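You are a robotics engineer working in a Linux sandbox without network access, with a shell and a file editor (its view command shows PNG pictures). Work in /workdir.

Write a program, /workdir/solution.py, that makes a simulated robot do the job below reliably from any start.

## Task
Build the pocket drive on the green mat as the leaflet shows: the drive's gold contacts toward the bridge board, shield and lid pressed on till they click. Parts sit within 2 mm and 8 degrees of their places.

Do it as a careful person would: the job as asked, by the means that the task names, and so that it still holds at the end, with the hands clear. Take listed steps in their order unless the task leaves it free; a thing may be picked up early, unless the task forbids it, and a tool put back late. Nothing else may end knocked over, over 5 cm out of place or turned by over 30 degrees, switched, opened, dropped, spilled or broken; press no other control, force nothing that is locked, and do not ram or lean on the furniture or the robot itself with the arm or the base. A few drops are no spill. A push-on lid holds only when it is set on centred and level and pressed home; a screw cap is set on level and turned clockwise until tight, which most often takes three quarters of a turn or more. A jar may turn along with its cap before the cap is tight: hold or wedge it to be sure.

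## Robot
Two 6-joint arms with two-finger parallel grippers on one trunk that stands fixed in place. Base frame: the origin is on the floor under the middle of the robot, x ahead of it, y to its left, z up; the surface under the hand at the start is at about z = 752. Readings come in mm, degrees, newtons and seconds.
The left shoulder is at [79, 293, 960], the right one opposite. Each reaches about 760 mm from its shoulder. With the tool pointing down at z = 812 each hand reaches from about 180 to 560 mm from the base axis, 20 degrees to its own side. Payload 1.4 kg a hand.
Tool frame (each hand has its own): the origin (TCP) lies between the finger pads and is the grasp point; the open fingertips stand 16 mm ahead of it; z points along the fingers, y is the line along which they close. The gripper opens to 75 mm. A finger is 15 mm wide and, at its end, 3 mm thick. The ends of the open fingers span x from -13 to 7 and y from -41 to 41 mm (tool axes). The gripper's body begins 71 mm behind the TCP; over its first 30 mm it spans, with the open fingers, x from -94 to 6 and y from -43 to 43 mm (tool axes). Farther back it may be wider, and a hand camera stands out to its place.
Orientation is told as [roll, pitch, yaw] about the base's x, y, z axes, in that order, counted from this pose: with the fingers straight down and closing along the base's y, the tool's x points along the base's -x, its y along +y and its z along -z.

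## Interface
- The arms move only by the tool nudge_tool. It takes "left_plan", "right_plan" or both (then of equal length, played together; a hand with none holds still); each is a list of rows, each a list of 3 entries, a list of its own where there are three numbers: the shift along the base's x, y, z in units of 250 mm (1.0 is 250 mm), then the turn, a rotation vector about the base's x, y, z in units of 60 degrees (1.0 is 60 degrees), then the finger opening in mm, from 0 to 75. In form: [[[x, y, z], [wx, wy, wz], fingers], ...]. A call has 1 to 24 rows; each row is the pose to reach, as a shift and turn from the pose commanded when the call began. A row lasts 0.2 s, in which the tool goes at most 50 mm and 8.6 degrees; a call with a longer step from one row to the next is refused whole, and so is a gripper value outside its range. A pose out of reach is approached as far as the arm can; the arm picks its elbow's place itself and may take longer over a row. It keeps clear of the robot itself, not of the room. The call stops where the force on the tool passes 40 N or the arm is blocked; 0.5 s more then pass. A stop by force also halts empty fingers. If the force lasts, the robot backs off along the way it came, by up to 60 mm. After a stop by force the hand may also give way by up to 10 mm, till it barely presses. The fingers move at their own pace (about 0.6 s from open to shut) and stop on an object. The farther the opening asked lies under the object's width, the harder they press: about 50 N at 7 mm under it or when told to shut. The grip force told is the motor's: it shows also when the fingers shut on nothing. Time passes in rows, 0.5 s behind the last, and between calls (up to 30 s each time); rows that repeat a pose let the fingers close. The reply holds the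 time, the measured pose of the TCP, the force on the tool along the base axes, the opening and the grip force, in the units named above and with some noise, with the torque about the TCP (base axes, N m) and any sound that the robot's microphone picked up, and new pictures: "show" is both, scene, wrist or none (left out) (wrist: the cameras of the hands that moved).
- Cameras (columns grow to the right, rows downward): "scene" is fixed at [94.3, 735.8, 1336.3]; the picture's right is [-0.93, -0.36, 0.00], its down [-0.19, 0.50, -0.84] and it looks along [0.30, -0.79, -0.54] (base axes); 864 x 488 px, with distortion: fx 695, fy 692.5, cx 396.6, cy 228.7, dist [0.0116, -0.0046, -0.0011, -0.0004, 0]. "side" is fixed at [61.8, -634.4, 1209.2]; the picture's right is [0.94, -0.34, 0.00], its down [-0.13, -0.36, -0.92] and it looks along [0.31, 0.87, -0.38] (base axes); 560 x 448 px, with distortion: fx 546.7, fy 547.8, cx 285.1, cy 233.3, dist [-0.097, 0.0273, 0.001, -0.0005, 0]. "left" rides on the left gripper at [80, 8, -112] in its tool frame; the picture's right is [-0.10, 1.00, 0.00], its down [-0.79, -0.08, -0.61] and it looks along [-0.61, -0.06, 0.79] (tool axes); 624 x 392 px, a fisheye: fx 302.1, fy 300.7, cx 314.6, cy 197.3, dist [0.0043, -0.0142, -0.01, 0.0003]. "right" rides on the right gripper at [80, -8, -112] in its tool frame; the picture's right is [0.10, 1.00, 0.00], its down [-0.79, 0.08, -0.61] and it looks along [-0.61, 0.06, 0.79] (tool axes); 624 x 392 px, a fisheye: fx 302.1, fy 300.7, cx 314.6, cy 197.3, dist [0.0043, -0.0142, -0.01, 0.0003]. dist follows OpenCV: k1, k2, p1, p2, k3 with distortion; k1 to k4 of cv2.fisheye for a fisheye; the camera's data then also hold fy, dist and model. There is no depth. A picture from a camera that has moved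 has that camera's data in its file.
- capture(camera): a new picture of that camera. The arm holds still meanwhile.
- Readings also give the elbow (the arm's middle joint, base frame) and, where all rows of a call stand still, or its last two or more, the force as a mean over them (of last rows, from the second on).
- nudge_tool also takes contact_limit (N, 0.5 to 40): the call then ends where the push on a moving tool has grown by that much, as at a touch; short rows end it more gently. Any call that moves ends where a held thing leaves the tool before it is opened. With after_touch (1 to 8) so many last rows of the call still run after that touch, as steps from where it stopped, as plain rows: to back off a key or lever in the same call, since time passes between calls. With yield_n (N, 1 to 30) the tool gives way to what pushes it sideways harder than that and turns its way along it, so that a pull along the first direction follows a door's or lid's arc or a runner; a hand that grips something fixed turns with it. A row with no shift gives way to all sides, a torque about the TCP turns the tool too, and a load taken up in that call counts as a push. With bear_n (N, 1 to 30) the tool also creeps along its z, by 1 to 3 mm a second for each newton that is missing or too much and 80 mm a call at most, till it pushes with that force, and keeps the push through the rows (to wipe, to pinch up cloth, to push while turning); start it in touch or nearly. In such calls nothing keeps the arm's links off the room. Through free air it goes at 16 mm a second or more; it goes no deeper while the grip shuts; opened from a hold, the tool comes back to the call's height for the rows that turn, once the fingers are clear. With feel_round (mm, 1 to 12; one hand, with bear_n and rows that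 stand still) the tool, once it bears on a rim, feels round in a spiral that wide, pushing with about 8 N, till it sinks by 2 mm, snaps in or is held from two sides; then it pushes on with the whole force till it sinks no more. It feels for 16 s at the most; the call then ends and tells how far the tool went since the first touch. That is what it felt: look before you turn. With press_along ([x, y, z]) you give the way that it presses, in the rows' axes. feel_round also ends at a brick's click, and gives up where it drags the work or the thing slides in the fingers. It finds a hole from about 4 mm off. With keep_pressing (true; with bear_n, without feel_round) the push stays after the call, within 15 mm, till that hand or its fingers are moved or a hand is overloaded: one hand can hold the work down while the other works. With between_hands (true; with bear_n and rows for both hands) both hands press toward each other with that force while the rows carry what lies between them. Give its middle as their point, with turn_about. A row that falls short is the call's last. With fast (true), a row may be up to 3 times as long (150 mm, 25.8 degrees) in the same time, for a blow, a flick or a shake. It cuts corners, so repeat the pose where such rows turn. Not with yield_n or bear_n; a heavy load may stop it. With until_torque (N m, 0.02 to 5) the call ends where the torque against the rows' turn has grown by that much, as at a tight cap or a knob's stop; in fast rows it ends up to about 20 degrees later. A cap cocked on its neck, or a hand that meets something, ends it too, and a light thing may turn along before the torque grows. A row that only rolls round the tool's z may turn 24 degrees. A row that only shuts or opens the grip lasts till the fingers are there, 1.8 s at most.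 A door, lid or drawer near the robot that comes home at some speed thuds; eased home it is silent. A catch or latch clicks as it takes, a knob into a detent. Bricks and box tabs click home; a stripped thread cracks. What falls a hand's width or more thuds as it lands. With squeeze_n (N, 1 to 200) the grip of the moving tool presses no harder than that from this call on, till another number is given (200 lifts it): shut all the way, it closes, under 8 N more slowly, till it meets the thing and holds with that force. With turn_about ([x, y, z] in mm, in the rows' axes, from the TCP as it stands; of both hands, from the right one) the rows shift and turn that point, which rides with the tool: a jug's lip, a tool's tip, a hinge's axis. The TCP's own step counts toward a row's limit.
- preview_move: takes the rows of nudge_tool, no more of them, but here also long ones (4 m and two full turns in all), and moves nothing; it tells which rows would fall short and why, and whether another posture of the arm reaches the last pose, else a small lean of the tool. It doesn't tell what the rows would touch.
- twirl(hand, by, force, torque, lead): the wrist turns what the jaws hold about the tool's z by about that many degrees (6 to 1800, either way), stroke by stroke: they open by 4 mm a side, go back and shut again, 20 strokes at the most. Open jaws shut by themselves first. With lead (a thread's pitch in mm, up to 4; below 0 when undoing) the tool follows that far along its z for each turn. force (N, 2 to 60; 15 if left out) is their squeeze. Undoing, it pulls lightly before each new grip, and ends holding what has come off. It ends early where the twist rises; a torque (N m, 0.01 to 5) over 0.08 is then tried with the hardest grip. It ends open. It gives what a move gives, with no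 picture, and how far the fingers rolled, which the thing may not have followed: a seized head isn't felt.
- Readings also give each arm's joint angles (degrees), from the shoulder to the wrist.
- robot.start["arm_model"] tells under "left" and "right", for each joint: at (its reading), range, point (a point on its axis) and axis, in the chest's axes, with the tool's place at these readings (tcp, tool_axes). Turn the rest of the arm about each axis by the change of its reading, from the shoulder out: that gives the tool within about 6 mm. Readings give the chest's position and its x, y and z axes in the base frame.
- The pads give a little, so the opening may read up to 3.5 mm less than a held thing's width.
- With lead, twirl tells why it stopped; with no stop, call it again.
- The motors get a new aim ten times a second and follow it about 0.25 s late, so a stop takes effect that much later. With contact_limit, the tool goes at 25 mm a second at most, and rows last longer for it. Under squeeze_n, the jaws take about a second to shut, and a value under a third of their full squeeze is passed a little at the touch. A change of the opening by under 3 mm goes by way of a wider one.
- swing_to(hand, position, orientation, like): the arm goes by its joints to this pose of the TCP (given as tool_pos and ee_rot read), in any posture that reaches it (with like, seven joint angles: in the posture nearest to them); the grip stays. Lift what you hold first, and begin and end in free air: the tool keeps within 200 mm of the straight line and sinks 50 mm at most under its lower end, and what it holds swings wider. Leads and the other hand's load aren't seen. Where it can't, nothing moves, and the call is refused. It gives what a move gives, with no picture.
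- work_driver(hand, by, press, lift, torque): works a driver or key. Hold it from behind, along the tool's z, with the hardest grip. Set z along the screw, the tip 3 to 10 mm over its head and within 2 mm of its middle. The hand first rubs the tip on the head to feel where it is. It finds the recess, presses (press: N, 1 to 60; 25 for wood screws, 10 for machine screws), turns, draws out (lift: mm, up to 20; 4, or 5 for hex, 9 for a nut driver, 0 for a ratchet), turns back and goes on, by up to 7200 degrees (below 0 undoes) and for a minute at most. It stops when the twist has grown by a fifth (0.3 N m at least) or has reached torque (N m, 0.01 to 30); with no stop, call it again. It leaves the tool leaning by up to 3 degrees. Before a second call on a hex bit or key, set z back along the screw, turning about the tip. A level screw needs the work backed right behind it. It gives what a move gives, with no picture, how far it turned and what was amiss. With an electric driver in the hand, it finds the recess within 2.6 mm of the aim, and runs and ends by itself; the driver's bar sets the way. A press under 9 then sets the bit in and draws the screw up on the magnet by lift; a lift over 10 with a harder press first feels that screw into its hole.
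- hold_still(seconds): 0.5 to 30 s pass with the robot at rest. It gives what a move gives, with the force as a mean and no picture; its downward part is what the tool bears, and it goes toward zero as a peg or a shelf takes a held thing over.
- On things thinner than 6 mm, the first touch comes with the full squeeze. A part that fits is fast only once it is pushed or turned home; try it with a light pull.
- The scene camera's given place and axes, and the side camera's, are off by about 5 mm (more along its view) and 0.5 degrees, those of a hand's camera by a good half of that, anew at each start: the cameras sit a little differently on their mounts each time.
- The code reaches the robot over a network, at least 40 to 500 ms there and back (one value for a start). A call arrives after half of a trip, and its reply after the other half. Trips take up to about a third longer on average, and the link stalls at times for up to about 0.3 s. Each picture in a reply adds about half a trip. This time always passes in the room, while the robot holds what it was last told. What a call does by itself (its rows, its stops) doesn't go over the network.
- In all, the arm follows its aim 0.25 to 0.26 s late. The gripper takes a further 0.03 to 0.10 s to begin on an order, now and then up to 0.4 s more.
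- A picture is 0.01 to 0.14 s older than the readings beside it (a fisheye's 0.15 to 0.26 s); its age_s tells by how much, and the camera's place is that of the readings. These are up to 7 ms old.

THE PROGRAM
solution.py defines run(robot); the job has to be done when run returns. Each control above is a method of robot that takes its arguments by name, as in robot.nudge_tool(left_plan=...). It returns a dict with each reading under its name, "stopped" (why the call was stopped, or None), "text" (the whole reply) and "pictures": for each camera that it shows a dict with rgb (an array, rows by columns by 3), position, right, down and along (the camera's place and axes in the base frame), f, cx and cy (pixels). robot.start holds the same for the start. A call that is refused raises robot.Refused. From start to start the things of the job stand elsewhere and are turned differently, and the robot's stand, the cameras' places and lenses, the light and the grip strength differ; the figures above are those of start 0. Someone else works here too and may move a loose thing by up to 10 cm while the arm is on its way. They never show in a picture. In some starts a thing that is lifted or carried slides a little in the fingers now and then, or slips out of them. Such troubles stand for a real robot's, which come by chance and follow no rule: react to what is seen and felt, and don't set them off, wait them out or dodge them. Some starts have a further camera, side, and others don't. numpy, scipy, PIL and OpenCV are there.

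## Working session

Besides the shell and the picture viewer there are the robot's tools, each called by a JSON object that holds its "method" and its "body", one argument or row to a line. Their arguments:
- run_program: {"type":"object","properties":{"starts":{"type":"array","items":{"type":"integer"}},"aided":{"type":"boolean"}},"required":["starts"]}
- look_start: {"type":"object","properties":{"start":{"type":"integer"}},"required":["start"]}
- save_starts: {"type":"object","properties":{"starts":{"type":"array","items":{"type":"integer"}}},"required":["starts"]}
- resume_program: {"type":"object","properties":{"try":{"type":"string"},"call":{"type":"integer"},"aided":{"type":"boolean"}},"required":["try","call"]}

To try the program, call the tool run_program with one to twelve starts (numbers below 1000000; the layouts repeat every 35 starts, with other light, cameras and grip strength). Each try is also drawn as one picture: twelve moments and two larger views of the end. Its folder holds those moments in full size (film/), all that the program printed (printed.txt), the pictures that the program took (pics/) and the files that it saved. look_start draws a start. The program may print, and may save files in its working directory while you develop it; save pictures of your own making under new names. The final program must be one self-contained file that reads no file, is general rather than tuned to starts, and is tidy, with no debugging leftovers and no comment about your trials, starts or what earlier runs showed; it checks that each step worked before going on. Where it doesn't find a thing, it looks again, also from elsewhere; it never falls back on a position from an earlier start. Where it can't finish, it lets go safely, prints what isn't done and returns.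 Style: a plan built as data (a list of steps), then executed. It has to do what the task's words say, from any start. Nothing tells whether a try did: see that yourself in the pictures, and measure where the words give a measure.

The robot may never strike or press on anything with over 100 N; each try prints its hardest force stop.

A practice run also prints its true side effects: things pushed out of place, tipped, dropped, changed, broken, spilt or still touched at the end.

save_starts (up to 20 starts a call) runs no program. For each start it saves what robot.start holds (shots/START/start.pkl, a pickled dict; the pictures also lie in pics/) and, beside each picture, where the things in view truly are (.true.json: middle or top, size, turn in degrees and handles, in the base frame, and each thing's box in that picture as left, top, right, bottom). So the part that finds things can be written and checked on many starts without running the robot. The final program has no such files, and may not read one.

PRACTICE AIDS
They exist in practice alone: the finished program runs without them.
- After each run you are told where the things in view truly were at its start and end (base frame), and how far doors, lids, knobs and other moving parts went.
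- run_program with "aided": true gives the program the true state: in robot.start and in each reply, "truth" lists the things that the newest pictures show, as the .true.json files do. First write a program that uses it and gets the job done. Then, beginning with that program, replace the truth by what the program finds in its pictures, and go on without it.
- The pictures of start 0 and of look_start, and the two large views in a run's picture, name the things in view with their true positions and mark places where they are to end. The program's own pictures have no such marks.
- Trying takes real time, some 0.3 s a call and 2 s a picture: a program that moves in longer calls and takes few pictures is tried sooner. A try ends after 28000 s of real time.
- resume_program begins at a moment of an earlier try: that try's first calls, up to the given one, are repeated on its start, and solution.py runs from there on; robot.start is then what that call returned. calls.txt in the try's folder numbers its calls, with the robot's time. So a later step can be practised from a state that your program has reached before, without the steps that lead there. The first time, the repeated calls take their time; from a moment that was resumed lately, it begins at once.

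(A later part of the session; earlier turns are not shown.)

```bash
cd /workdir && cat src/c_parts.py src/d_arm.py
```

```text
# ---------------------------------------------------------------- the parts (origin: middle of the foot, +x: board end)

TABLE = 752.0
ON_REST = TABLE + 14.0
FLOOR = 2.3
POCKETS = [flat(24.0, 23.0, FLOOR, 0), flat(-46.0, 23.0, FLOOR, 90),
           flat(-46.0, -23.0, FLOOR, 180), flat(24.0, -23.0, FLOOR, 270)]


def decal(name, outline, height):
    return Block(name, outline, height + 0.01, height + 0.01)


def case_blocks():
    outline = rect(-55, 55, -32, 32, 3.2)
    blocks = [Block("grey floor", outline, 0, FLOOR),
              Block("grey rim", outline, FLOOR, 5.9, hole=rect(-53.2, 53.2, -30.2, 30.2, 1.4))]
    for s in (1, -1):
        fences = [rect(x0, x1, s * 15.0, s * 15.8) for x0, x1 in ((-53.2, -38.0), (16.0, 32.0))]
        fences += [rect(x, x + 0.8, s * 15.8, s * 30.2) for x in (-38.8, 16.0, 31.2)]
        blocks += [Block("grey fence", fence, FLOOR, 4.2) for fence in fences]
        blocks += [Block("grey boss", disc(42.35, s * 19.5, 2.7), FLOOR, 4.2),
                   Block("grey pin", disc(42.35, s * 19.5, 1.25), 4.2, 8.3),
                   Block("grey post", disc(50.7, s * 27.7, 2.15), FLOOR, 11.5, top=disc(50.7, s * 27.7, 1.5))]
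    return blocks


def finger_blocks(opening, body=False):
    """Both fingers in the hand's frame: origin between their ends, z up along them, x away from the camera."""
    levels = [(0, -5.3, 4.8, 0, 2.3), (1, -5.9, 6.7, 0, 2.7), (25.2, -4.8, 26.9, 0.6, 7.5), (58, -5.1, 49, 2.1, 20.7)]
    levels += [(87, -6, 70, 0, 36)] * body
    blocks = []
    for s in (1, -1):
        cuts = [np.array([(back, inner / 2 + min(outer, 3)), (front, outer), (front, inner), (back, inner / 2)])
                for _, front, back, inner, outer in levels]
        cuts = [((cut + (0, opening / 2)) * (1, s))[::s] for cut in cuts]
        blocks += [Block("finger", cuts[i], levels[i][0], levels[i + 1][0], top=cuts[i + 1])
                   for i in range(len(cuts) - 1)]
    return blocks + [Block("finger body", rect(-8, 110, -75, 75), 84, 87)] * body


@dataclass(eq=False)
class Kind:
    """A sort of part.

    `half` is half its length and width, and its height. `marks` are the (colour, weight, x0, x1, y0, y1) that give it
    away from above, at height `face`. `grips` are hand poses in its frame, with the width between the fingers.
    """
    name: str
    shape: Shape
    half: tuple
    face: float
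    marks: list
    grips: list
    period: float = 360.0

    @property
    def big(self):
        return self.half[0] > 30

    @property
    def radius(self):
        return math.hypot(*self.half[:2])


def border(colour, weight, x, y, gap=3, width=4):
    """Marks on a frame round a part."""
    return [(colour, weight / 4, *box) for s in (1, -1) for box in (
        (-x, x, s * (y + gap), s * (y + gap + width)), (s * (x + gap), s * (x + gap + width), -y, y))]


def across(height, width):
    return [(flat(0, 0, height, yaw), width) for yaw in (0, 180)]


CASE = Kind("case", Shape(case_blocks()), (55, 32, 12), 5,
            [("pale", 1.0, -52, 52, -29, 29), *border("pale", -1.0, 55, 32), ("blue", -1.0, -52, 52, -29, 29)],
            across(1.5, 64) + [(flat(x, 0, 2.9, yaw), 1.8) for x in (54.1, -54.1) for yaw in (90, 270)])
BOARD = Kind("bridge board", Shape([
    Block("green plate", rect(-9, 9, -23, 23), 0, 2.0),
    decal("hole left", disc(0, 19.5, 1.95), 2.0), decal("hole right", disc(0, -19.5, 1.95), 2.0),
    Block("steel socket", rect(-2.45, 10.25, -13.9, -1.75), 2.0, 8.9),
    Block("black chip", rect(-5.8, 5.5, 2.7, 13.6), 2.0, 4.0),
    Block("cream strip", rect(-9.15, -7.05, -13.1, 12.95), 2.0, 3.4)]), (10, 23, 8.9), 4,
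    [("green", 0.2, -8, 8, 16, 22), ("green", 0.2, -8, 8, -22, -17), ("pale", 0.4, 0, 8, -12, -4),
     ("dark", 0.2, -3, 3, 5, 11), ("pale", 0.2, -9, -7, -12, 12), *border("pale", -2.0, 10, 23, 5)],
    [(flat(3.9, -7.8, 4.4 if yaw % 180 else 5.0, yaw), 12.7 if yaw % 180 else 12.15) for yaw in (0, 90, 180, 270)])
SHIELD = Kind("chip shield", Shape([Block("brass can", rect(-7.1, 7.1, -7.1, 7.1, 1.4), 0, 6.4)]), (7.1, 7.1, 6.4), 5,
              [("warm", 1.0, -5, 5, -5, 5), *border("warm", -3.0, 7, 7, 6)],
              [(flat(0, 0, 2.8, yaw), 14.2) for yaw in (0, 90, 180, 270)], period=90.0)
BUMPER = Kind("bumper", Shape([
    Block("rubber floor", rect(-6.5, 6.5, -6.5, 6.5), 0, 2.8),
    Block("rubber wall", np.array([(6.5, 6.5), (-6.5, 6.5), (-6.5, 4.45), (4.45, 4.45), (4.45, -6.5), (6.5, -6.5)]),
          2.8, 11.8)]), (6.5, 6.5, 11.8), 5,
    [("blue", 1.0, -4, 4, -4, 4), *border("blue", -3.0, 7, 7, 9)],
    [(flat(0 if yaw % 180 else 3.0, 3.0 if yaw % 180 else 0, z, yaw), 13.0) for yaw in (0, 90, 180, 270) for z in (2.5, 5.6)])
DRIVE = Kind("drive", Shape([
    Block("steel body", rect(-39, 39, -26.85, 26.85, 1.6), 0, 7.9),
    decal("paper label", rect(-35.4, 17.9, -24, 24), 7.9), decal("blue band", rect(17.9, 27.1, -24, 24), 7.9),
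    decal("gold contacts", rect(33.8, 38.9, -18.75, 18.75), 7.9)]), (39, 27, 7.9), 7.9,
    [("pale", 0.5, -33, 15, -22, 22), ("blue", 0.5, 20, 25, -22, 22), ("warm", 0.25, 35, 38, -17, 17),
     ("blue", -1.0, -33, 15, -22, 22), *border("pale", -0.3, 39, 27)],
    across(2.8, 53.7))
LID = Kind("lid", Shape([
    Block("dark shell", rect(-55, 55, -31.8, 31.8, 2.8), 0, 11.8, top=rect(-54.7, 54.7, -31.5, 31.5, 2.8)),
    decal("orange stripe", rect(41.75, 50.85, -28, 28), 11.8)]), (55, 32, 11.8), 11.8,
    [("dark", 0.5, -52, 38, -29, 29), ("warm", 0.6, 44, 49, -26, 26), ("warm", -1.0, -52, 38, -29, 29),
     *border("dark", -0.2, 55, 32, 8)],
    across(4.0, 63.6))

# Where each sort of part may sit in the case, and how far above its seat it first meets what guides it.
SEATS = {BOARD: [flat(42.35, 0, 4.2)], SHIELD: [flat(42.2, 8.15, 6.2, yaw) for yaw in (0, 90, 180, 270)],
         BUMPER: POCKETS, DRIVE: [flat(-11.0, 0, 5.1)], LID: [flat(0, 0, 5.9)]}
ENTRY = {BOARD: 4.4, SHIELD: 2.0, BUMPER: 1.9, DRIVE: 9.0, LID: 8.0}
COUNTS = {CASE: 1, LID: 1, DRIVE: 1, BOARD: 1, SHIELD: 1, BUMPER: 4}
# The black board on which the bridge board, shield and drive come: its place in the bridge board's frame, its half size.
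TRAY = (flat(0, 20, TABLE - ON_REST), (52, 95, 4))

ON_TRAY = {DRIVE: flat(0, 70, 0), BOARD: flat(0, 0, 0), SHIELD: flat(0, -50, 0)}

TINTS = {"rubber": "blue", "blue": "blue", "brass": "warm", "orange": "warm", "green": "green"}


def colour_maps(rgb, gain):
    """How far each pixel belongs to each colour, from 0 to 1. `gain` brings the mat to its usual colour."""
    r, g, b = np.moveaxis(rgb.astype(np.float32) * gain, -1, 0)
    burnt = np.clip((rgb.min(-1) - 190.0) / 40, 0, 1)

    def ramp(value, low, high):
        return np.clip((value - low) / (high - low), 0, 1)

    maps = {"green": ramp((g - np.maximum(r, b)) / (g + 8), 0.08, 0.18) * (1 - burnt),
            "blue": ramp((b - g) / (b + 8), 0.10, 0.20) * ramp((b - r) / (b + 8), 0.25, 0.4),
            "warm": ramp((r - b) / (r + 15), 0.28, 0.45) * ramp(r / (g + 1), 0.9, 1.0)}
    neutral = np.clip(1 - sum(maps.values()), 0, 1)
    light = ramp((r + g + b) / 3, 75, 110)
    return {**maps, "pale": neutral * light, "dark": neutral * (1 - light)}


def mat_gain(rgb):
    """Channel gains that undo a camera's exposure and colour cast, judged by the mat; None if little of it shows."""
    pixels = rgb[::4, ::4].reshape(-1, 3).astype(np.float32)
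    r, g, b = pixels.T
    mat = pixels[(g > 1.22 * r) & (g > 1.08 * b) & (g > 35)]
    return np.array([70, 122, 88], np.float32) / np.median(mat, 0) if len(mat) > 0.04 * len(pixels) else None


class Plot:
    """A grid over the table."""

    def __init__(self, x0, x1, y0, y1, step):
        self.step, self.corner = step, np.array([x0, y0], float)
        self.xy = np.dstack(np.meshgrid(np.arange(x0, x1, step), np.arange(y0, y1, step), indexing="ij")).astype(float)

    def paint(self, view, camera, height, gain, slant=65):
        """Colour maps of a picture laid onto the grid at that height, and which cells the picture shows."""
        points = np.dstack([self.xy, np.full(self.xy.shape[:2], height)])
        local = carry(inv(camera), points)
        pixels = view.project(local).astype(np.float32)
        shown = view.inside(pixels, 4) & (local[..., 2] > 0)
        shown &= camera[2, 3] - height > math.cos(math.radians(slant)) * norm(local, axis=-1)
        if view.hidden is not None:
            shown &= cv2.remap(view.hidden.astype(np.uint8), pixels, None, cv2.INTER_NEAREST) == 0
        maps = colour_maps(cv2.remap(view.rgb, pixels, None, cv2.INTER_LINEAR), gain)
        return {name: (values * shown).astype(np.float32) for name, values in maps.items()}, shown

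    def search(self, maps, kind, count):
        """The likeliest (score, x, y, yaw) of a kind of part."""
        margin = int(80 / self.step)
        padded = {name: np.pad(cv2.blur(values, (2, 2)) if kind.big else values, margin) for name, values in maps.items()}
        rows, columns = self.xy.shape[:2]
        best, best_yaw = np.full((rows, columns), -9.0, np.float32), np.zeros((rows, columns))
        spots = []
        for colour, weight, x0, x1, y0, y1 in kind.marks:
            pitch = 13 if kind.big else 4
            xs, ys = (np.linspace(a, b, int(abs(b - a) / pitch + 1.6)) if abs(b - a) > 0.4 * pitch else [(a + b) / 2]
                      for a, b in ((x0, x1), (y0, y1)))
            spots += [(colour, weight / (len(xs) * len(ys)), x, y) for x in xs for y in ys]
        for yaw in np.arange(0, {CASE: 180, BUMPER: 1, SHIELD: 1}.get(kind, 360), 7.5 if kind.big else 15):
            score = np.zeros((rows, columns), np.float32)
            cells = np.round(carry(flat(0, 0, 0, yaw), [(x, y, 0) for _, _, x, y in spots]) / self.step).astype(int)
            for (colour, weight, _, _), (i, j, _) in zip(spots, cells + margin):
                score += np.float32(weight) * padded[colour][i:i + rows, j:j + columns]
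            best_yaw[score > best] = yaw
            best = np.maximum(best, score)
        found, best = [], cv2.GaussianBlur(best, (0, 0), 0.6 if kind.big else 1.0)
        for _ in range(count):
            cell = np.unravel_index(best.argmax(), best.shape)
            found.append((float(best[cell]), *self.xy[cell], best_yaw[cell]))
            best[norm(self.xy - self.xy[cell], axis=-1) < max(14, 0.6 * kind.radius)] = -9
        return found


# ---------------------------------------------------------------- one arm

SHOULDER, UPPER_ARM, FOREARM, CRANK, WRIST_LINK = 20.0, 264.0, 252.24, 13.76, 74.0
WRIST = np.array([44.0, 0.0, 182.3])
TOOL = pose((0, 0, 16), np.diag([-1.0, 1.0, -1.0]))
LIMITS = np.array([[-100, 100], [-25, 118], [26, 170], [-88, 88], [30, 150], [-118, 118]], float)
# Points of the hand, and the least x at which they keep clear of the beam that carries the arms.
BEAM_GUARD = np.array([[44, 0, 230, 252], [-80, 0, 128, 136], [94, 0, 100, 200]], float)
CARRY_HEIGHT = TABLE + 34.0

# What the readings may hide: joint zeros, sag that goes with posture, play, camera mount, arm base.
ZERO, SAG, PLAY, MOUNT, BASE = slice(0, 6), slice(6, 12), slice(12, 18), slice(18, 24), slice(24, 27)
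ERROR_SIGMAS = np.array([1, 1.3, 1.3, 2.5, 2.5, 2.5, 0.2, 0.2, 0.2, 0.4, 0.3, 0.15, 0.13, 0.1, 0.07, 0.09, 0.12, 0.1,
                         3, 3, 3, 0.3, 0.3, 0.3, 4, 4, 4])
WRIST_SAG = 0.9
MID_JOINTS = np.array([30.0, 35.0, 100.0, 45.0, 90.0, 0.0])


class Trouble(Exception):
    """A step did not go as it should."""


def turn_about(axis, degrees):
    """Rotation matrices about one axis, for any number of angles."""
    angle, (i, j) = np.radians(degrees), ((1, 2), (2, 0), (0, 1))[axis]
    turn = np.zeros((*np.shape(angle), 3, 3))
    turn[..., axis, axis] = 1
    turn[..., i, i] = turn[..., j, j] = np.cos(angle)
    turn[..., j, i], turn[..., i, j] = np.sin(angle), -np.sin(angle)
    return turn


def between(start, end, share):
    """A pose on the straight way from one pose to another."""
    turn = Rotation.from_matrix(end[:3, :3] @ start[:3, :3].T).as_rotvec(degrees=True)
    return pose(start[:3, 3] + share * (end[:3, 3] - start[:3, 3]), rot(share * turn) @ start[:3, :3])


def apart(a, b):
    """Distance and angle between two poses."""
    return norm(a[:3, 3] - b[:3, 3]), norm(to_six(inv(a) @ b)[3:])


def off_beam(hands):
    return (hands[..., 0, :3] @ BEAM_GUARD[:, :3].T + hands[..., 0, 3:] - BEAM_GUARD[:, 3]).min(-1)


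class Arm:
    """An arm, its camera and its gripper. `read` and `aim` are hand poses as the motors have them; `hand` is true."""

    def __init__(self, robot, name):
        self.robot, self.name, self.side = robot, name, 1 if name == "left" else -1
        self.base = np.array(robot.start["chest position"]).round() + (60, 300 * self.side, 0)
        self.errors = np.zeros(len(ERROR_SIGMAS))
        self.note(robot.start)
        self.aim, self.lag, self.opening = self.read, np.zeros(6), 75.0
        self.mount = inv(self.read) @ View(robot.start["pictures"][name]).told
        self.tips = inv(self.mount)
        self.held, self.clicks = None, 0

    def note(self, reply):
        turn = Rotation.from_euler("xyz", reply[f"{self.name}_ee_rot"], degrees=True).as_matrix()
        self.read = pose(reply[f"{self.name}_tool_pos"], turn) @ flat(0, 0, -16)
        self.joints = self.inverse(self.read)
        self.width, self.force = reply[f"{self.name}_gripper_width"], np.array(reply[f"{self.name}_force"])
        self.reply = reply

    def forward(self, joints):
        """Hand poses for any number of sets of joint angles."""
        q = np.moveaxis(joints, -1, 0)
        swing, pitch = turn_about(2, -self.side * q[0]), q[1] + q[2] + q[3]
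        angles, links = np.radians(np.stack([q[1], q[1] + q[2] - CRANK, pitch], -1)), (UPPER_ARM, FOREARM, WRIST_LINK)
        hands = np.zeros((*np.shape(pitch), 4, 4))
        turn = hands[..., :3, :3] = (swing @ turn_about(1, pitch - 180) @ turn_about(0, self.side * (q[4] - 90))
                                     @ turn_about(2, self.side * q[5]))
        out, up = (SHOULDER + np.sin(angles) @ links)[..., None], (np.cos(angles) @ links)[..., None]
        hands[..., :3, 3], hands[..., 3, 3] = self.base + swing[..., 0] * out + swing[..., 2] * up - turn @ WRIST, 1
        return hands

    def inverse(self, hands):
        """Joint angles for any number of hand poses. Out of reach, the elbow's angle comes out too small."""
        turn = hands[..., :3, :3]
        x, y, z = np.moveaxis(hands[..., :3, 3] + turn @ WRIST - self.base, -1, 0)
        swing = np.arctan2(y, x)
        c, s = np.cos(swing)[..., None], np.sin(swing)[..., None]
        out, sideways = c * turn[..., 0, :] + s * turn[..., 1, :], c * turn[..., 1, :] - s * turn[..., 0, :]
        pitch = np.arctan2(out[..., 2], turn[..., 2, 2]) + np.pi
        reach, z = np.hypot(x, y) - SHOULDER - WRIST_LINK * np.sin(pitch), z - WRIST_LINK * np.cos(pitch)
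        bend = np.arccos(np.clip((reach ** 2 + z ** 2 - UPPER_ARM ** 2 - FOREARM ** 2) / (2 * UPPER_ARM * FOREARM), -1, 1))
        lift = np.arctan2(reach, z) - np.arctan2(FOREARM * np.sin(bend), UPPER_ARM + FOREARM * np.cos(bend))
        elbow = bend + math.radians(CRANK)
        return np.degrees(np.stack([-self.side * swing, lift, elbow, pitch - lift - elbow,
                                    np.pi / 2 - self.side * np.arcsin(np.clip(sideways[..., 2], -1, 1)),
                                    self.side * np.arctan2(sideways[..., 0], sideways[..., 1])], -1))

    @staticmethod
    def _slack(joints, errors):
        load = (joints - MID_JOINTS) / 60
        load[..., 3] = np.sin(np.radians(joints[..., 1:4].sum(-1)))
        return errors[ZERO] + errors[PLAY] + load * (errors[SAG] + (0, 0, 0, WRIST_SAG, 0, 0))

    def camera_at(self, joints, errors):
        frame = self.forward(joints + self._slack(joints, errors))
        return moved(frame, errors[BASE]) @ self.mount @ from_six(errors[MOUNT])

    @property
    def camera(self):
        return self.camera_at(self.joints, self.errors)

    @property
    def hand(self):
        return self.camera @ self.tips

    def joints_for(self, hands):
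        frames = hands @ inv(self.mount @ from_six(self.errors[MOUNT]) @ self.tips)
        frames[..., :3, 3] -= self.errors[BASE]
        true = self.inverse(frames)
        return true - self._slack(true - self._slack(true, self.errors), self.errors)

    def room(self, hands):
        """How far true hand poses are from the arm's limits, in about degrees; below 0 they cannot be reached."""
        joints = self.joints_for(hands)
        return np.minimum(np.minimum(joints - LIMITS[:, 0], LIMITS[:, 1] - joints).min(-1), off_beam(self.forward(joints)))

    def command_for(self, hand):
        """The aim at which the hand, on its way down, comes to rest in this true pose."""
        frame = self.forward(self.joints_for(hand))
        return pose(frame[:3, 3] - self.lag[:3], rot(-self.lag[3:]) @ frame[:3, :3])

    def miss(self):
        return np.r_[self.read[:3, 3] - self.aim[:3, 3], to_six(self.read @ inv(self.aim))[3:]]

    def line(self, start, end, rows=1, stride=40.0):
        distance, angle = apart(start, end)
        rows = max(rows, int(distance / stride) + 1, int(angle / 7) + 1)
        return [between(start, end, (i + 1) / rows) for i in range(rows)]

    def arc(self, start, end):
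        """A way that swings round the shoulder and turns each wrist joint evenly, so that none meets its limit."""
        ends = self.inverse(np.array([start, end]))
        wrists = [carry(T, WRIST) - self.base for T in (start, end)]
        count = 12 + int(np.abs(ends[1] - ends[0]).max())
        way, least = [], [min(10.0, off_beam(T)) for T in (start, end)]
        for share in np.linspace(0, 1, count):
            frame = self.forward(ends[0] + share * (ends[1] - ends[0]))
            wrist = carry(frame, WRIST) - self.base
            wrist[:2] *= np.interp(share, (0, 1), [norm(w[:2]) for w in wrists]) / norm(wrist[:2])
            frame[:2, 3] = (self.base + wrist - frame[:3, :3] @ WRIST)[:2]
            frame[2, 3] = np.interp(share, (0, 1), (start[2, 3], end[2, 3]))
            frame[0, 3] += max(0.0, np.interp(share, (0, 1), least) - off_beam(frame))
            way.append(frame)
        kept = [start]
        for this, following in zip(way[1:], way[2:]):
            distance, angle = apart(kept[-1], following)
            if distance > 42 or angle > 8:
                kept.append(this)
        return kept[1:] + [end]

    def rows(self, aims, openings):
        start = self.aim @ TOOL
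        return [[((tool[:3, 3] - start[:3, 3]) / 250).tolist(), (to_six(tool @ inv(start))[3:] / 60).tolist(), float(gap)]
                for tool, gap in zip((aim @ TOOL for aim in aims), openings)]

    def play(self, aims, opening=None, look=False, **options):
        """Sends the hand through these aims, with one opening for all or one each. Tells whether all were played."""
        openings = list(np.broadcast_to(self.opening if opening is None else opening, len(aims)))
        aims, openings = list(aims) + aims[-1:] * look, openings + openings[-1:] * look
        while aims:
            count = len(aims) if len(aims) <= 24 else min(24, len(aims) - 4)
            show = {"show": "wrist"} if look and count == len(aims) else {}
            reply = self.robot.nudge_tool(**{f"{self.name}_plan": self.rows(aims[:count], openings[:count])},
                                          **show, **options)
            self.note(reply)
            self.clicks += "click" in reply["text"]
            trace_call(self, aims[count - 1], reply)
            self.aim, self.opening = aims[count - 1], openings[count - 1]
            if reply["stopped"] or "out of reach" in reply["text"]:
                self.aim, self.lag = self.read, np.zeros(6)
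                return False
            aims, openings = aims[count:], openings[count:]
        return True

    def must_play(self, aims, opening=None, look=False, **options):
        if not self.play(aims, opening, look, **options):
            raise Trouble(f"the {self.name} arm stopped: {self.reply['stopped'] or 'out of reach'}")

    def learn_lag(self):
        self.lag += 0.6 * (self.miss() - self.lag)

    def travel(self, hand, opening=None, look=False, clearance=0.0):
        """Goes up to a safe height, over to a true hand pose, and down to it."""
        goal = self.command_for(hand)
        safe = CARRY_HEIGHT + clearance + self.read[2, 3] - self.hand[2, 3]
        start = moved(self.aim, (0, 0, max(0.0, safe - self.aim[2, 3])))
        above = moved(goal, (0, 0, max(3.0, CARRY_HEIGHT + clearance - hand[2, 3])))
        rise = self.line(self.aim, start) if start[2, 3] > self.aim[2, 3] + 1 else []
        way = self.arc(start, above) + [above] + self.line(above, goal, stride=20)
        openings = [self.opening] * len(rise) + [self.opening if opening is None else opening] * len(way)
        self.must_play(rise + way, openings, look)
        self.learn_lag()

    def settle(self, hand, tolerance=0.8, opening=None, hop=4.0, look=False):
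        """Comes down to a true hand pose nearby, and again until the readings show it within the tolerance."""
        for attempt in range(6):
            goal = self.command_for(hand)
            above = moved(goal, (0, 0, max(hop, self.aim[2, 3] - goal[2, 3])))
            self.must_play(self.line(self.aim, above) + [above] + self.line(above, goal, stride=12), opening, look)
            error = np.abs(self.hand[:3, 3] - hand[:3, 3]).max()
            if self.miss()[2] - self.lag[2] > 3:
                raise Trouble(f"the {self.name} hand met something on its way down")
            self.learn_lag()
            if look or error < tolerance * (1 + attempt / 5):
                return

    def rise(self, height, opening=None, look=False):
        self.must_play(self.line(self.aim, moved(self.aim, (0, 0, height)), rows=2, stride=20), opening, look)

    def drop_to(self, goal, hop, look=True):
        """Goes briskly from `hop` above an aim down to it; a brisk way down runs truer than a slow one."""
        above = moved(goal, (0, 0, hop))
        start = moved(self.aim, (0, 0, max(0.0, above[2, 3] - self.aim[2, 3])))
        rise = self.line(self.aim, start, rows=2) if start[2, 3] > self.aim[2, 3] + 0.5 else []
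        self.must_play(rise + self.line(start, above, stride=20) + [above] * 2 + self.line(above, goal, stride=9), look=look)

    def shift(self, down, look=False):
        self.must_play([moved(self.aim, (0, 0, -down))], look=look)

    def pressing(self):
        """How many mm the aim lies deeper than the hand would need in free air."""
        return self.miss()[2] - self.lag[2]

    def set_fingers(self, opening, **options):
        self.must_play([self.aim], opening, **options)
```

```bash
cd /workdir && cat src/e_world.py
```

```text
# ---------------------------------------------------------------- what is known of the table

class Thing:
    """A part. It lies loose (`place` tells where), is held (`in_hand`), or is fitted (`seat`, in the case's frame)."""

    def __init__(self, world, kind, score):
        self.world, self.kind, self.score = world, kind, score
        self.slot = slice(len(world.state), len(world.state) + 4)
        self.shape, self.holder, self.in_hand, self.seat = kind.shape, None, None, None
        self.measured = False

    @property
    def place(self):
        if self.seat is not None:
            return self.world.case.place @ self.seat
        if self.holder is not None:
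            return self.holder.hand @ self.in_hand
        return flat(*self.world.state[self.slot])


@dataclass
class Sight:
    """A picture of a hand's camera, with the fingers masked."""
    view: View
    arm: Arm
    joints: np.ndarray
    gain: np.ndarray

    @property
    def camera(self):
        return self.arm.camera_at(self.joints, self.arm.errors)


def tinted(fit, gain):
    """Whether the coloured faces of a fitted shape have their colours."""
    votes = {}
    for name, (colour, area) in fit.colours.items():
        tint = TINTS.get(name.split()[0])
        if tint and name.endswith("top"):
            votes.setdefault(tint, []).append((colour_maps(np.maximum(colour, 0), gain)[tint], area))
    return all(sum((share - 0.3) * area for share, area in faces) >= 0 for faces in votes.values())


def believable(fit, kind, gain, least_seen=0.45):
    return fit is not None and fit.misfit < (0.48 if kind.big else 0.56) and fit.seen > least_seen and tinted(fit, gain)


def fit_noise(fit):
    """Covariance of a fitted pose, with the errors that sharpness and shading cause."""
    eye = inv(fit.T)[:3, 3]
    along = np.r_[eye, 0, 0, 0] * 0.0018
    return (2 * inv(fit.info + spread(30, 30, 30, 20, 20, 20)) + np.outer(along, along)
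            + np.diag(np.square([0.1, 0.1, 0.1, 0.1, 0.1, 0.05])))


class World:
    """One Kalman filter over the errors of both arms and the places of the loose parts, and a map of the free mat."""

    def __init__(self, robot):
        self.robot = robot
        self.arms = [Arm(robot, "left"), Arm(robot, "right")]
        count = len(ERROR_SIGMAS)
        self.slots = {arm: slice(i * count, (i + 1) * count) for i, arm in enumerate(self.arms)}
        self.state, self.cov = np.zeros(2 * count), np.diag(np.tile(ERROR_SIGMAS, 2) ** 2)
        self.loose, self.fitted, self.fixtures = [], [], []
        self.active, self.bounds = None, None
        self.levels = {BOARD: ON_REST, SHIELD: ON_REST, DRIVE: ON_REST}
        self.gains, self.last_joints = {}, {arm: arm.joints for arm in self.arms}
        self.tip_fits, self.close_looks = {arm: [] for arm in self.arms}, dict.fromkeys(self.arms, 0)
        self.plot = Plot(100, 820, -460, 500, 4.0)
        self.green, self.weight = (np.zeros(self.plot.xy.shape[:2]) for _ in range(2))

    @property
    def case(self):
        return next((t for t in self.loose if t.kind is CASE and t.measured), None)

    # -------- the filter

    def add(self, kind, x, y, yaw, score, z=None):
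        thing = Thing(self, kind, score)
        self.state = np.r_[self.state, x, y, self.levels.get(kind, TABLE) if z is None else z, yaw]
        self.cov = np.pad(self.cov, (0, 4))
        self.put(thing, flat(*self.state[thing.slot]), 30, 30)
        self.loose.append(thing)
        return thing

    def put(self, thing, place, sigma, sigma_yaw):
        """Forgets where a thing was and takes it to be about here."""
        self.state[thing.slot] = np.r_[place[:3, 3], yaw_of(place)]
        self.cov[thing.slot], self.cov[:, thing.slot] = 0, 0
        sigma_z = 0.1 if place[2, 3] < TABLE + 1 else 0.3
        self.cov[thing.slot, thing.slot] = np.diag(np.square([sigma, sigma, sigma_z, sigma_yaw]))

    def disturb(self, thing, sigma):
        self.cov[thing.slot, thing.slot] += np.diag([sigma, sigma, 0, sigma]) ** 2

    def _share_errors(self):
        for arm, slot in self.slots.items():
            arm.errors = self.state[slot].copy()

    def _expect(self, sight, thing, state):
        """The thing's pose in the camera's frame at this state, and its slope by the state."""
        arm, slot = sight.arm, self.slots[sight.arm]

        def seen(x):
            return inv(arm.camera_at(sight.joints, x[slot])) @ flat(*x[thing.slot])

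        T, slope = seen(state), np.zeros((6, len(state)))
        for i in np.r_[slot, thing.slot]:
            nudged = state.copy()
            nudged[i] += 1e-3
            slope[:, i] = to_six(inv(T) @ seen(nudged)) / 1e-3
        return T, slope

    def _update(self, sight, thing, fit, limit=40.0):
        """Takes in a fitted pose, unless it is at odds with what is known."""
        state = self.state
        for _ in range(2):
            T, slope = self._expect(sight, thing, state)
            surprise = to_six(inv(T) @ fit.T) + slope @ (state - self.state)
            weight = inv(slope @ self.cov @ slope.T + fit_noise(fit))
            gain = self.cov @ slope.T @ weight
            state = self.state + gain @ surprise
        trace("update", thing.kind.name, to_six(inv(self._expect(sight, thing, self.state)[0]) @ fit.T), surprise @ weight @ surprise, fit.misfit, fit.seen)
        if surprise @ weight @ surprise > limit:
            return False
        self.state, self.cov = state, self.cov - gain @ slope @ self.cov
        self._share_errors()
        thing.measured, thing.score = True, 2.0
        self.close_looks[sight.arm] += thing.kind.big
        return True

    def height_doubt(self, arm):
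        """Standard deviation of the height of the fingertips where they are now."""
        slot, steps = self.slots[arm], np.eye(len(arm.errors)) * 1e-3
        slope = np.array([(arm.camera_at(arm.joints, arm.errors + step) @ arm.tips - arm.hand)[2, 3] for step in steps])
        return math.sqrt(slope @ self.cov[slot, slot] @ slope) / 1e-3

    # -------- pictures

    def see(self, arm):
        """Takes in the picture of the arm's last reply."""
        view = View(arm.reply["pictures"][arm.name])
        keep = np.ones(len(self.state))
        keep[self.slots[arm]][PLAY] = math.exp(-0.4 - np.abs(arm.joints - self.last_joints[arm]).mean() / 10)
        self.last_joints[arm] = arm.joints
        self.state, self.cov = self.state * keep, self.cov * np.outer(keep, keep)
        self.cov[self.slots[arm], self.slots[arm]] += np.diag((1 - keep[self.slots[arm]] ** 2) * ERROR_SIGMAS ** 2)
        self._share_errors()
        gain = mat_gain(view.rgb)
        if gain is not None or arm not in self.gains:
            self.gains[arm] = np.ones(3, np.float32) if gain is None else gain
        if len(self.tip_fits[arm]) < 5 and arm.held is None and arm.width > 50:
            self._find_tips(arm, view)
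        fingers = Shape(finger_blocks(arm.width, body=True)).cover(view, arm.tips, 2)
        fingers[275:] = True
        sight = Sight(view.masked(fingers), arm, arm.joints, self.gains[arm])
        if self.close_looks[arm] >= 2 and arm.held is None:
            self.map_mat(sight.view, sight.camera, sight.gain, 10.0)
        return sight

    def _find_tips(self, arm, view):
        """Measures where the fingertips are in the camera's frame."""
        lower = np.zeros((view.height, view.width), bool)
        lower[232:] = True
        fit = refine(view.masked(lower), Shape(finger_blocks(arm.width)), inv(arm.mount),
                     spread(4, 4, 4, 0.2, 0.1, 0.2), reach=16)
        if fit is not None and fit.misfit < 0.5:
            self.tip_fits[arm].append(to_six(arm.mount @ fit.T))
            arm.tips = inv(arm.mount) @ from_six(np.median(self.tip_fits[arm], 0))
            trace("tips", arm.name, self.tip_fits[arm][-1], fit.misfit)

    def map_mat(self, view, camera, gain, trust):
        maps, shown = self.plot.paint(view, camera, TABLE, gain, 58 if trust > 1 else 72)
        self.weight = np.where(shown, np.minimum(self.weight, 3) + trust, self.weight)
        self.green += shown * (maps["green"] - self.green) * trust / np.maximum(self.weight, trust)
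        self.bounds = None

    def mat_bounds(self):
        """Least and greatest x and y of the green mat."""
        if self.bounds is not None:
            return self.bounds
        green = cv2.morphologyEx((self.green > 0.45).astype(np.uint8), cv2.MORPH_OPEN, np.ones((5, 5), np.uint8))
        count, labels, stats, _ = cv2.connectedComponentsWithStats(green)
        large = [i for i in range(1, count) if stats[i, cv2.CC_STAT_AREA] * self.plot.step ** 2 > 7000]
        if not large:
            raise Trouble("the green mat is not in view")
        points = self.plot.xy[np.isin(labels, large)]
        self.bounds = points.min(0), points.max(0)
        return self.bounds

    def footprint(self, place, half, margin=0.0):
        local = (self.plot.xy - place[:2, 3]) @ place[:2, :2]
        return (np.abs(local) < np.add(half[:2], margin)).all(-1)

    def free_room(self, mover):
        """For each cell of the map, how far the bare mat reaches round it once this thing is lifted."""
        free = cv2.medianBlur((self.green > 0.5).astype(np.uint8), 3) > 0
        if mover.place[2, 3] < TABLE + 5:
            free |= self.footprint(mover.place, mover.kind.half, 12)
        for place, half in self.fixtures + [(t.place, t.kind.half) for t in self.loose if t is not mover and t.measured]:
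            free &= ~self.footprint(place, half, 2)
        return cv2.distanceTransform(np.pad(free, 1).astype(np.uint8), cv2.DIST_L2, 5)[1:-1, 1:-1] * self.plot.step

    def candidates(self, view, camera, gain, kind, near=None, radius=400.0):
        """(score, x, y, yaw) of what looks like this kind of part on the mat, and a test for what the picture shows."""
        low, high = self.mat_bounds()
        low, high = low - 14, high + 14
        if near is not None:
            low, high = np.maximum(low, near - radius), np.minimum(high, near + radius)
        if (high - low).min() < 20:
            return []
        plot = Plot(low[0], high[0], low[1], high[1], 3.0 if kind.big else 2.0)
        maps, _ = plot.paint(view, camera, self.levels.get(kind, TABLE) + kind.face, gain, 72)
        found = [c for c in plot.search(maps, kind, 6 if kind is BUMPER else 3) if c[0] > 0.42]
        return [c for c in found if not self.taken(c[1:3], kind)]

    def taken(self, xy, kind):
        """Whether a known part of another kind lies at a spot."""
        return any((np.abs(carry(inv(t.place), (*xy, TABLE))[:2]) < np.add(t.kind.half[:2], 4)).all()
                   for t in self.loose if t.measured and t.kind is not kind and t.holder is None)

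    def glance(self, view, camera, gain, kinds):
        """Notes what a far picture seems to show, to be checked from close by."""
        for kind in kinds:
            for score, x, y, yaw in self.candidates(view, camera, gain, kind):
                same = [t for t in self.loose if t.kind is kind
                        and norm(t.place[:2, 3] - (x, y)) < 18 + 0.4 * kind.radius]
                if not same:
                    self.add(kind, x, y, yaw, score)
                elif not same[0].measured:
                    same[0].score = min(1.9, max(same[0].score, score) + 0.1)

    @staticmethod
    def _without_held(sight):
        held = sight.arm.held
        return sight.view.masked(held.shape.cover(sight.view, sight.arm.tips @ held.in_hand, 3)) if held else sight.view

    def in_view(self, sight, thing):
        """The share of a thing that the picture should show."""
        local = carry(inv(sight.camera) @ thing.place, thing.kind.shape.points)
        pixels = sight.view.project(local)
        pixels = pixels[sight.view.inside(pixels, 6) & (local[:, 2] > 0)].astype(int)
        return (~self._without_held(sight).hidden[pixels[:, 1], pixels[:, 0]]).sum() / len(local)

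    def measure(self, sight, thing, least_seen=0.45):
        """Fits a thing about where it is expected, and takes the result in."""
        T, slope = self._expect(sight, thing, self.state)
        doubt = 2 * slope @ self.cov @ slope.T + np.diag([1.0, 1.0, 1.0, 0.5, 0.5, 1.0])
        reach = 2 * sight.view.focal[0] * math.sqrt(np.trace(doubt[:3, :3])) / norm(T[:3, 3])
        fit = refine(self._without_held(sight), thing.shape, T, inv(doubt), reach=min(max(reach, 4), 16))
        trace_fit(sight, thing.shape, fit, T, 'measure ' + thing.kind.name)
        if believable(fit, thing.kind, sight.gain, least_seen) and self._update(sight, thing, fit):
            return fit
        trace("not measured", thing.kind.name, fit and (fit.misfit, fit.seen, tinted(fit, sight.gain)))
        return None

    def identify(self, sight, thing, x, y, yaw):
        """The best fit of a kind of part at a spot, of all the ways in which it may be turned."""
        view, eye, kind = self._without_held(sight), inv(sight.camera), thing.kind
        yaws = {CASE: (0, 180), BUMPER: range(0, 360, 30), SHIELD: (0, 30, 60)}.get(kind, (0,))
        lean = 0.7 if self.close_looks[sight.arm] >= 2 else 3.0
        prior = spread(8, 8, 3 * lean, lean, lean, 20)
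        guesses = [eye @ flat(x, y, self.levels.get(kind, TABLE), yaw + turn) for turn in yaws]
        fits = [refine(view, thing.shape, T, prior, reach=16 if kind.big else 4, fine=False, steps=8 if kind.big else 3)
                for T in guesses]
        rough = sorted(((f, T) for f, T in zip(fits, guesses) if f is not None), key=lambda pair: pair[0].misfit)
        fits = [refine(view, thing.shape, T, prior, start=f.T) for f, T in rough[:4]]
        fits = [f for f in fits if believable(f, kind, sight.gain)]
        trace("identify", kind.name, x, y, [(round(f.misfit, 2), int(f.explained / 1000), round(yaw_of(sight.camera @ f.T))) for f in fits])
        return max(fits, key=lambda f: f.explained if kind is CASE else -f.misfit, default=None)

    def hunt(self, sight, thing, radius=140.0):
        """Searches a picture for a thing that is not just where it was expected; the nearest of its kind will do."""
        near = thing.place[:2, 3]
        found = self.candidates(self._without_held(sight), sight.camera, sight.gain, thing.kind, near, radius)
        twins = [t for t in self.loose if t is not thing and t.kind is thing.kind and t.measured]
        for _, x, y, yaw in sorted(found, key=lambda c: norm(near - c[1:3]) - 60 * c[0]):
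            if any(norm(t.place[:2, 3] - (x, y)) < 12 for t in twins):
                continue
            fit = self.identify(sight, thing, x, y, yaw)
            if fit is None:
                continue
            trace_fit(sight, thing.shape, fit, fit.T, 'hunt ' + thing.kind.name)
            before, place = thing.place, sight.camera @ fit.T
            self.put(thing, flat(*place[:2, 3], self.levels.get(thing.kind, TABLE), yaw_of(place)), 30, 30)
            if self._update(sight, thing, fit):
                self.loose = [t for t in self.loose if t is thing or t.kind is not thing.kind
                              or (t.kind is BUMPER and norm(t.place[:2, 3] - place[:2, 3]) > 11)]
                return fit
            self.put(thing, before, 30, 30)
        return None

    def spot(self, sight, thing, least_seen=0.45):
        return (thing.measured and self.measure(sight, thing, least_seen)) or self.hunt(sight, thing)

    # -------- parts in the hand and in the case

    def take(self, arm, thing, in_hand):
        if thing.place[2, 3] < TABLE + 5:
            self.green[self.footprint(thing.place, thing.kind.half, 10)] = 1.0
        arm.held, thing.holder, thing.in_hand = thing, arm, in_hand

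    def release(self, arm):
        thing = arm.held
        place = thing.place
        arm.held, thing.holder, self.levels[thing.kind] = None, None, TABLE
        self.put(thing, flat(*place[:2, 3], TABLE, yaw_of(place)), 3, 4)

    def measure_held(self, sight):
        """Fits the part in the fingers. A small part keeps its height there, which one picture cannot tell."""
        arm, thing = sight.arm, sight.arm.held
        prior = spread(3, 3, 1.0, 3, 3, 4) if thing.kind.big else spread(3, 3, 0.02, 1.5, 1.5, 4)
        guess = arm.tips @ thing.in_hand
        fit = refine(sight.view, thing.shape, guess, prior, reach=8 if thing.kind.big else 4)
        trace_fit(sight, thing.shape, fit, guess, 'held ' + thing.kind.name)
        if not believable(fit, thing.kind, sight.gain, 0.15):
            return None
        return inv(arm.tips) @ fit.T

    def measure_fitted(self, sight, kind, seat):
        """Where in the case a part sits that should be in this seat."""
        eye = inv(sight.camera) @ self.case.place
        fit = refine(sight.view, kind.shape, eye @ seat, spread(2, 2, 0.02, 0.3, 0.3, 5), reach=4)
        trace_fit(sight, kind.shape, fit, eye @ seat, 'fitted ' + kind.name)
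        return inv(eye) @ fit.T if believable(fit, kind, sight.gain) else None

    def fit_in(self, thing, seat):
        if thing in self.loose:
            self.loose.remove(thing)
            self.fitted.append(thing)
        thing.seat = flat(*seat[:3, 3], yaw_of(seat))
        self.case.shape = Shape(CASE.shape.blocks + [b.at(t.seat) for t in self.fitted for b in t.kind.shape.blocks])
```

```bash
cd /workdir && cat src/f_plan.py
```

```text
# ---------------------------------------------------------------- choosing arms, grips and places

PITCHES = (0, 8, -8, 16, -16, 24, -24, 32, 38)
ROLLS = {DRIVE: (0, 5, -5, 9, -9, 13, -13), LID: (0, 4, -4, 6.5, -6.5)}
PICK_GAP, RELEASE_GAP = 12.0, 5.5
DETOUR = 6.0
# Corners of the gripper's body and of the camera, in the hand's frame.
BULK = np.array([(x, y, 87.0) for x in (-6, 94) for y in (-43, 43)] + [(-100, y, 108.0) for y in (-28, 28)])


@functools.lru_cache(None)
def finger_points(opening):
    """Points on the lower part of both fingers, in the hand's frame."""
    points = []
    for z in (0, 1, 3, 5, 8, 12, 18, 25):
        back, thickness = np.interp(z, (0, 1, 25), (4.8, 6.7, 26.9)), np.interp(z, (0, 1, 25), (2.3, 2.7, 7.5))
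        for share in np.linspace(0, 1, 6):
            outer = thickness + share * (min(thickness, 3) - thickness)
            points += [(share * (back + 5.5) - 5.5, s * (opening / 2 + y), z) for s in (1, -1) for y in (0, outer)]
    return np.array(points)


def hits(points, boxes, margin):
    """For each set of points, whether one lies in or under a box, given as (pose of its foot, half size and height)."""
    touched = np.zeros(points.shape[:-2], bool)
    for T, half in boxes:
        local = carry(inv(T), points)
        touched |= ((np.abs(local[..., :2]) < np.add(half[:2], margin)).all(-1) & (local[..., 2] < half[2] + margin)).any(-1)
    return touched


def block_box(block):
    low, high = block.outline.min(0), block.outline.max(0)
    return flat(*(low + high) / 2, 0), (*(high - low) / 2, block.z1)


class Grips:
    """All ways to hold a kind of part. Those that lean or are off centre cost more; they serve to reach farther.

    `picks` are the hand poses for taking the part up; they differ from `poses` where the hand rolls sideways for that.
    """

    def __init__(self, kind):
        ways = []
        for T, width in kind.grips:
            slides = (0, 14, -14, 28, -28) + (40, -40) * (kind is not DRIVE) if width > 50 else (0,)
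            for pitch, slide, roll in itertools.product(PITCHES, slides, ROLLS.get(kind, (0,))):
                lean = pose((slide, 0, 5.5 * abs(math.sin(math.radians(pitch)))), (0, -pitch, 0))
                sink = max(0.0, T[2, 3] + width / 2 * abs(math.sin(math.radians(roll))) - kind.half[2] + 3.2)
                cost = (pitch / 9) ** 2 + (slide / 16) ** 2 + T[2, 3] / 10 + 2.5 * abs(roll) + 12 * (width < 5)
                ways.append((T @ lean, T @ pose((0, 0, -sink * bool(roll)), (roll, 0, 0)) @ lean, width, cost,
                             abs(pitch) <= 8 and abs(slide) <= 14 and not roll))
        self.poses, self.picks, self.widths, self.costs, self.exact = map(np.array, zip(*ways))
        self.on_pick = np.array([carry(T, np.vstack([finger_points(min(75.0, width + PICK_GAP)), BULK]))
                                 for T, width in zip(self.picks, self.widths)])

    def fingers(self, gap):
        return np.array([carry(T, finger_points(width + gap)) for T, width in zip(self.poses, self.widths)])


@dataclass
class Move:
    """One arm takes a part by a grip to a goal: a spot on the mat or, if `seat` is given, a seat in the case."""
    cost: float
    arm: Arm
    thing: Thing
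    pick: np.ndarray
    grip: np.ndarray
    width: float
    goal: np.ndarray
    seat: np.ndarray = None
    final: bool = True


class Planner:
    def __init__(self, world):
        self.world = world
        self.grips = {kind: Grips(kind) for kind in COUNTS}

    def strain(self, arm, hands):
        """Cost of true hand poses: 0 well within reach, infinite out of it or too near the leaflet's stand."""
        room = arm.room(hands)
        bulk = hands[..., :3, :3] @ BULK.T + hands[..., :3, 3:]
        clear = (bulk[..., 0, :] - 0.4 * (bulk[..., 2, :] - TABLE) < self.world.mat_bounds()[1][0] + 30).all(-1)
        return np.where((room > 3) & clear, np.square(np.maximum(0, 14 - room) / 7), np.inf)

    def pick_costs(self, arm, thing):
        """Cost of each grip on a thing where it lies."""
        grips, place = self.grips[thing.kind], thing.place
        boxes = [(t.place, t.kind.half) for t in self.world.loose if t is not thing and t.measured]
        fingers = carry(place, grips.on_pick)
        crowding = 2.0 * hits(fingers, boxes, 5.0) + 30.0 * hits(fingers, boxes + self.world.fixtures, 0.5)
        crowding[fingers[..., 2].min(1) < TABLE] = np.inf
        return grips.costs + crowding + self.strain(arm, place @ grips.picks)

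    def seat_costs(self, kind, seat):
        """Cost of each grip at a seat: the fingers have to find room, and the camera has to see the case."""
        grips = self.grips[kind]
        earlier = list(SEATS)[:list(SEATS).index(kind)]
        blocks = CASE.shape.blocks + [b.at(T) for k in earlier for T in SEATS[k][:COUNTS[k]] for b in k.shape.blocks]
        boxes = [block_box(block) for block in blocks]
        fingers = carry(seat, np.concatenate([grips.fingers(0), grips.fingers(RELEASE_GAP)], 1))
        hidden = np.maximum(0, inv(seat @ grips.poses)[:, 0, 3]) / 12
        return np.where(grips.exact & ~hits(fingers, boxes, 0.5), hidden + 1.5 * hits(fingers, boxes, 1.5), np.inf)

    def carry_costs(self, arm, kind, costs, goals):
        """Cost of each goal with each grip; only the cheapest grips are worked out."""
        chosen = [i for i in np.argsort(costs)[:16] if np.isfinite(costs[i])]
        total = np.full((len(goals), len(costs)), np.inf)
        for i in chosen:
            total[:, i] = costs[i] + self.strain(arm, goals @ self.grips[kind].poses[i])
        return total

    def best_move(self, thing, goals, extra=0.0, grip_costs=0.0):
        """The cheapest move of a thing to one of these goals, each with its extra cost."""
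        grips, moves = self.grips[thing.kind], []
        for arm in self.world.arms:
            costs = self.carry_costs(arm, thing.kind, self.pick_costs(arm, thing) + grip_costs, goals)
            costs += np.reshape(extra, (-1, 1)) + 0.3 * (arm is not self.world.active)
            goal, grip = np.unravel_index(costs.argmin(), costs.shape)
            moves.append(Move(costs[goal, grip], arm, thing, grips.picks[grip], grips.poses[grip], grips.widths[grip],
                              goals[goal]))
        return min(moves, key=lambda move: move.cost)

    def free_spots(self, thing):
        """Poses on the mat where a thing would lie with room for the fingers round it, and how cramped they are."""
        world, kind = self.world, thing.kind
        room, (low, high) = world.free_room(thing), world.mat_bounds()
        spots = np.array([flat(x, y, TABLE, yaw) for x in np.arange(low[0] + 30, high[0] - 30, 18)
                          for y in np.arange(low[1] + 30, high[1] - 30, 18) for yaw in range(0, 360, 30)])
        outline = np.array([(x * kind.half[0], y * kind.half[1], 0, 1) for x in np.linspace(-1, 1, 7) for y in (-1, 0, 1)])
        cells = np.round(((spots @ outline.T)[:, :2] - world.plot.corner[:, None]) / world.plot.step).astype(int)
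        least = room[np.clip(cells[:, 0], 0, room.shape[0] - 1), np.clip(cells[:, 1], 0, room.shape[1] - 1)].min(1)
        return spots[least >= 16], np.square(np.maximum(0, 34 - least[least >= 16]) / 12)

    def onward_costs(self, kind, spots, goals, grip_costs):
        """For each spot, the least cost of taking a part from there to one of the goals."""
        best = np.full(len(spots), np.inf)
        for arm in self.world.arms:
            at_goal = np.min([self.grips[kind].costs + costs + self.strain(arm, goal @ self.grips[kind].poses)
                              for goal, costs in zip(goals, grip_costs)], 0)
            best = np.minimum(best, self.carry_costs(arm, kind, at_goal, spots).min(1))
        return best

    def by_way_of_mat(self, thing, goals, grip_costs):
        """The move to a free spot from which the goals are best reached; failing that, to a handier spot."""
        spots, cramped = self.free_spots(thing)
        if not len(spots):
            raise Trouble(f"no room on the mat for the {thing.kind.name}")
        handy = [self.strain(arm, spots @ self.grips[thing.kind].poses[0]) for arm in self.world.arms]
        onward = np.minimum(self.onward_costs(thing.kind, spots, goals, grip_costs), 30 + np.minimum(handy, 10).sum(0))
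        move = self.best_move(thing, spots, cramped + onward + norm(spots[:, :2, 3] - thing.place[:2, 3], axis=1) / 300)
        move.cost, move.final = move.cost + DETOUR, False
        return move

    def toward_seat(self, things, seats):
        """The next move that gets one of these things into one of these seats."""
        kind = things[0].kind
        goals, grip_costs = [self.world.case.place @ seat for seat in seats], [self.seat_costs(kind, s) for s in seats]
        moves = []
        for thing in things:
            for seat, goal, costs in zip(seats, goals, grip_costs):
                moves.append(self.best_move(thing, goal[None], grip_costs=costs))
                moves[-1].seat = seat
        if min(move.cost for move in moves) > DETOUR:
            moves += [self.by_way_of_mat(thing, goals, grip_costs) for thing in things]
        move = min(moves, key=lambda move: move.cost)
        if not np.isfinite(move.cost):
            raise Trouble(f"the {kind.name} is out of reach")
        return move

    def site_costs(self, sites, todo):
        """For each pose of the case, about what the work that is left would cost. `todo` holds (kind, seats) pairs."""
        total = np.zeros(len(sites))
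        for kind, seats in todo:
            things = [t for t in self.world.loose if t.kind is kind and t.measured]
            best = np.full(len(sites), np.inf)
            for seat in seats:
                at_seat = self.seat_costs(kind, seat)
                for arm in self.world.arms:
                    direct = np.min([self.pick_costs(arm, t) for t in things] + [self.grips[kind].costs + DETOUR], 0)
                    best = np.minimum(best, self.carry_costs(arm, kind, direct + at_seat, sites @ seat).min(1))
            total += best
        return total

    def toward_site(self, todo):
        """The next move of the case toward a good place to build, or None if it may stay."""
        case = self.world.case
        spots, cramped = self.free_spots(case)
        costs = self.site_costs(np.concatenate([case.place[None], spots]), todo)
        stay, costs = costs[0], costs[1:] + cramped
        if stay <= costs.min(initial=np.inf) + 2 * DETOUR and np.isfinite(stay):
            return None
        if not np.isfinite(costs).any():
            raise Trouble("there is no free place within reach for the case")
        move = self.best_move(case, spots, costs)
        if move.cost > costs.min() + 40:
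            best = np.argsort(costs)[:12]
            move = self.by_way_of_mat(case, spots[best], costs[best] - costs.min())
        if not np.isfinite(move.cost):
            raise Trouble("the case is out of reach")
        return None if stay <= move.cost + DETOUR / 2 and np.isfinite(stay) else move

    def viewpoint(self, arm, point, distance, unlike=None):
        """(cost, hand pose) from which the arm's camera sees a point well, if possible turned away from a yaw."""
        eye, hands, costs = inv(arm.tips)[:3, 3], [], []
        for pitch in (0, 12, 24, -12):
            for slant in (16, 25):
                ray = np.array([math.sin(math.radians(slant)), 0, -math.cos(math.radians(slant))])
                for yaw in range(0, 360, 15):
                    turn = turn_about(2, yaw) @ turn_about(1, -pitch)
                    hands.append(pose(point - turn @ (eye + distance * ray), turn))
                    hands[-1][2, 3] = max(hands[-1][2, 3], CARRY_HEIGHT + 4)
                    alike = 0 if unlike is None else max(0, 70 - abs(wrap(yaw - unlike))) / 15
                    costs.append((pitch / 12) ** 2 + slant / 30 + alike)
        hands = np.array(hands)
        joints = arm.joints_for(hands)
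        costs = costs + self.strain(arm, hands) + np.abs(joints - arm.joints).mean(1) / 40 + np.abs(joints[:, 5]) / 150
        return costs.min() + 1.0 * (arm is not self.world.active), hands[costs.argmin()]
```

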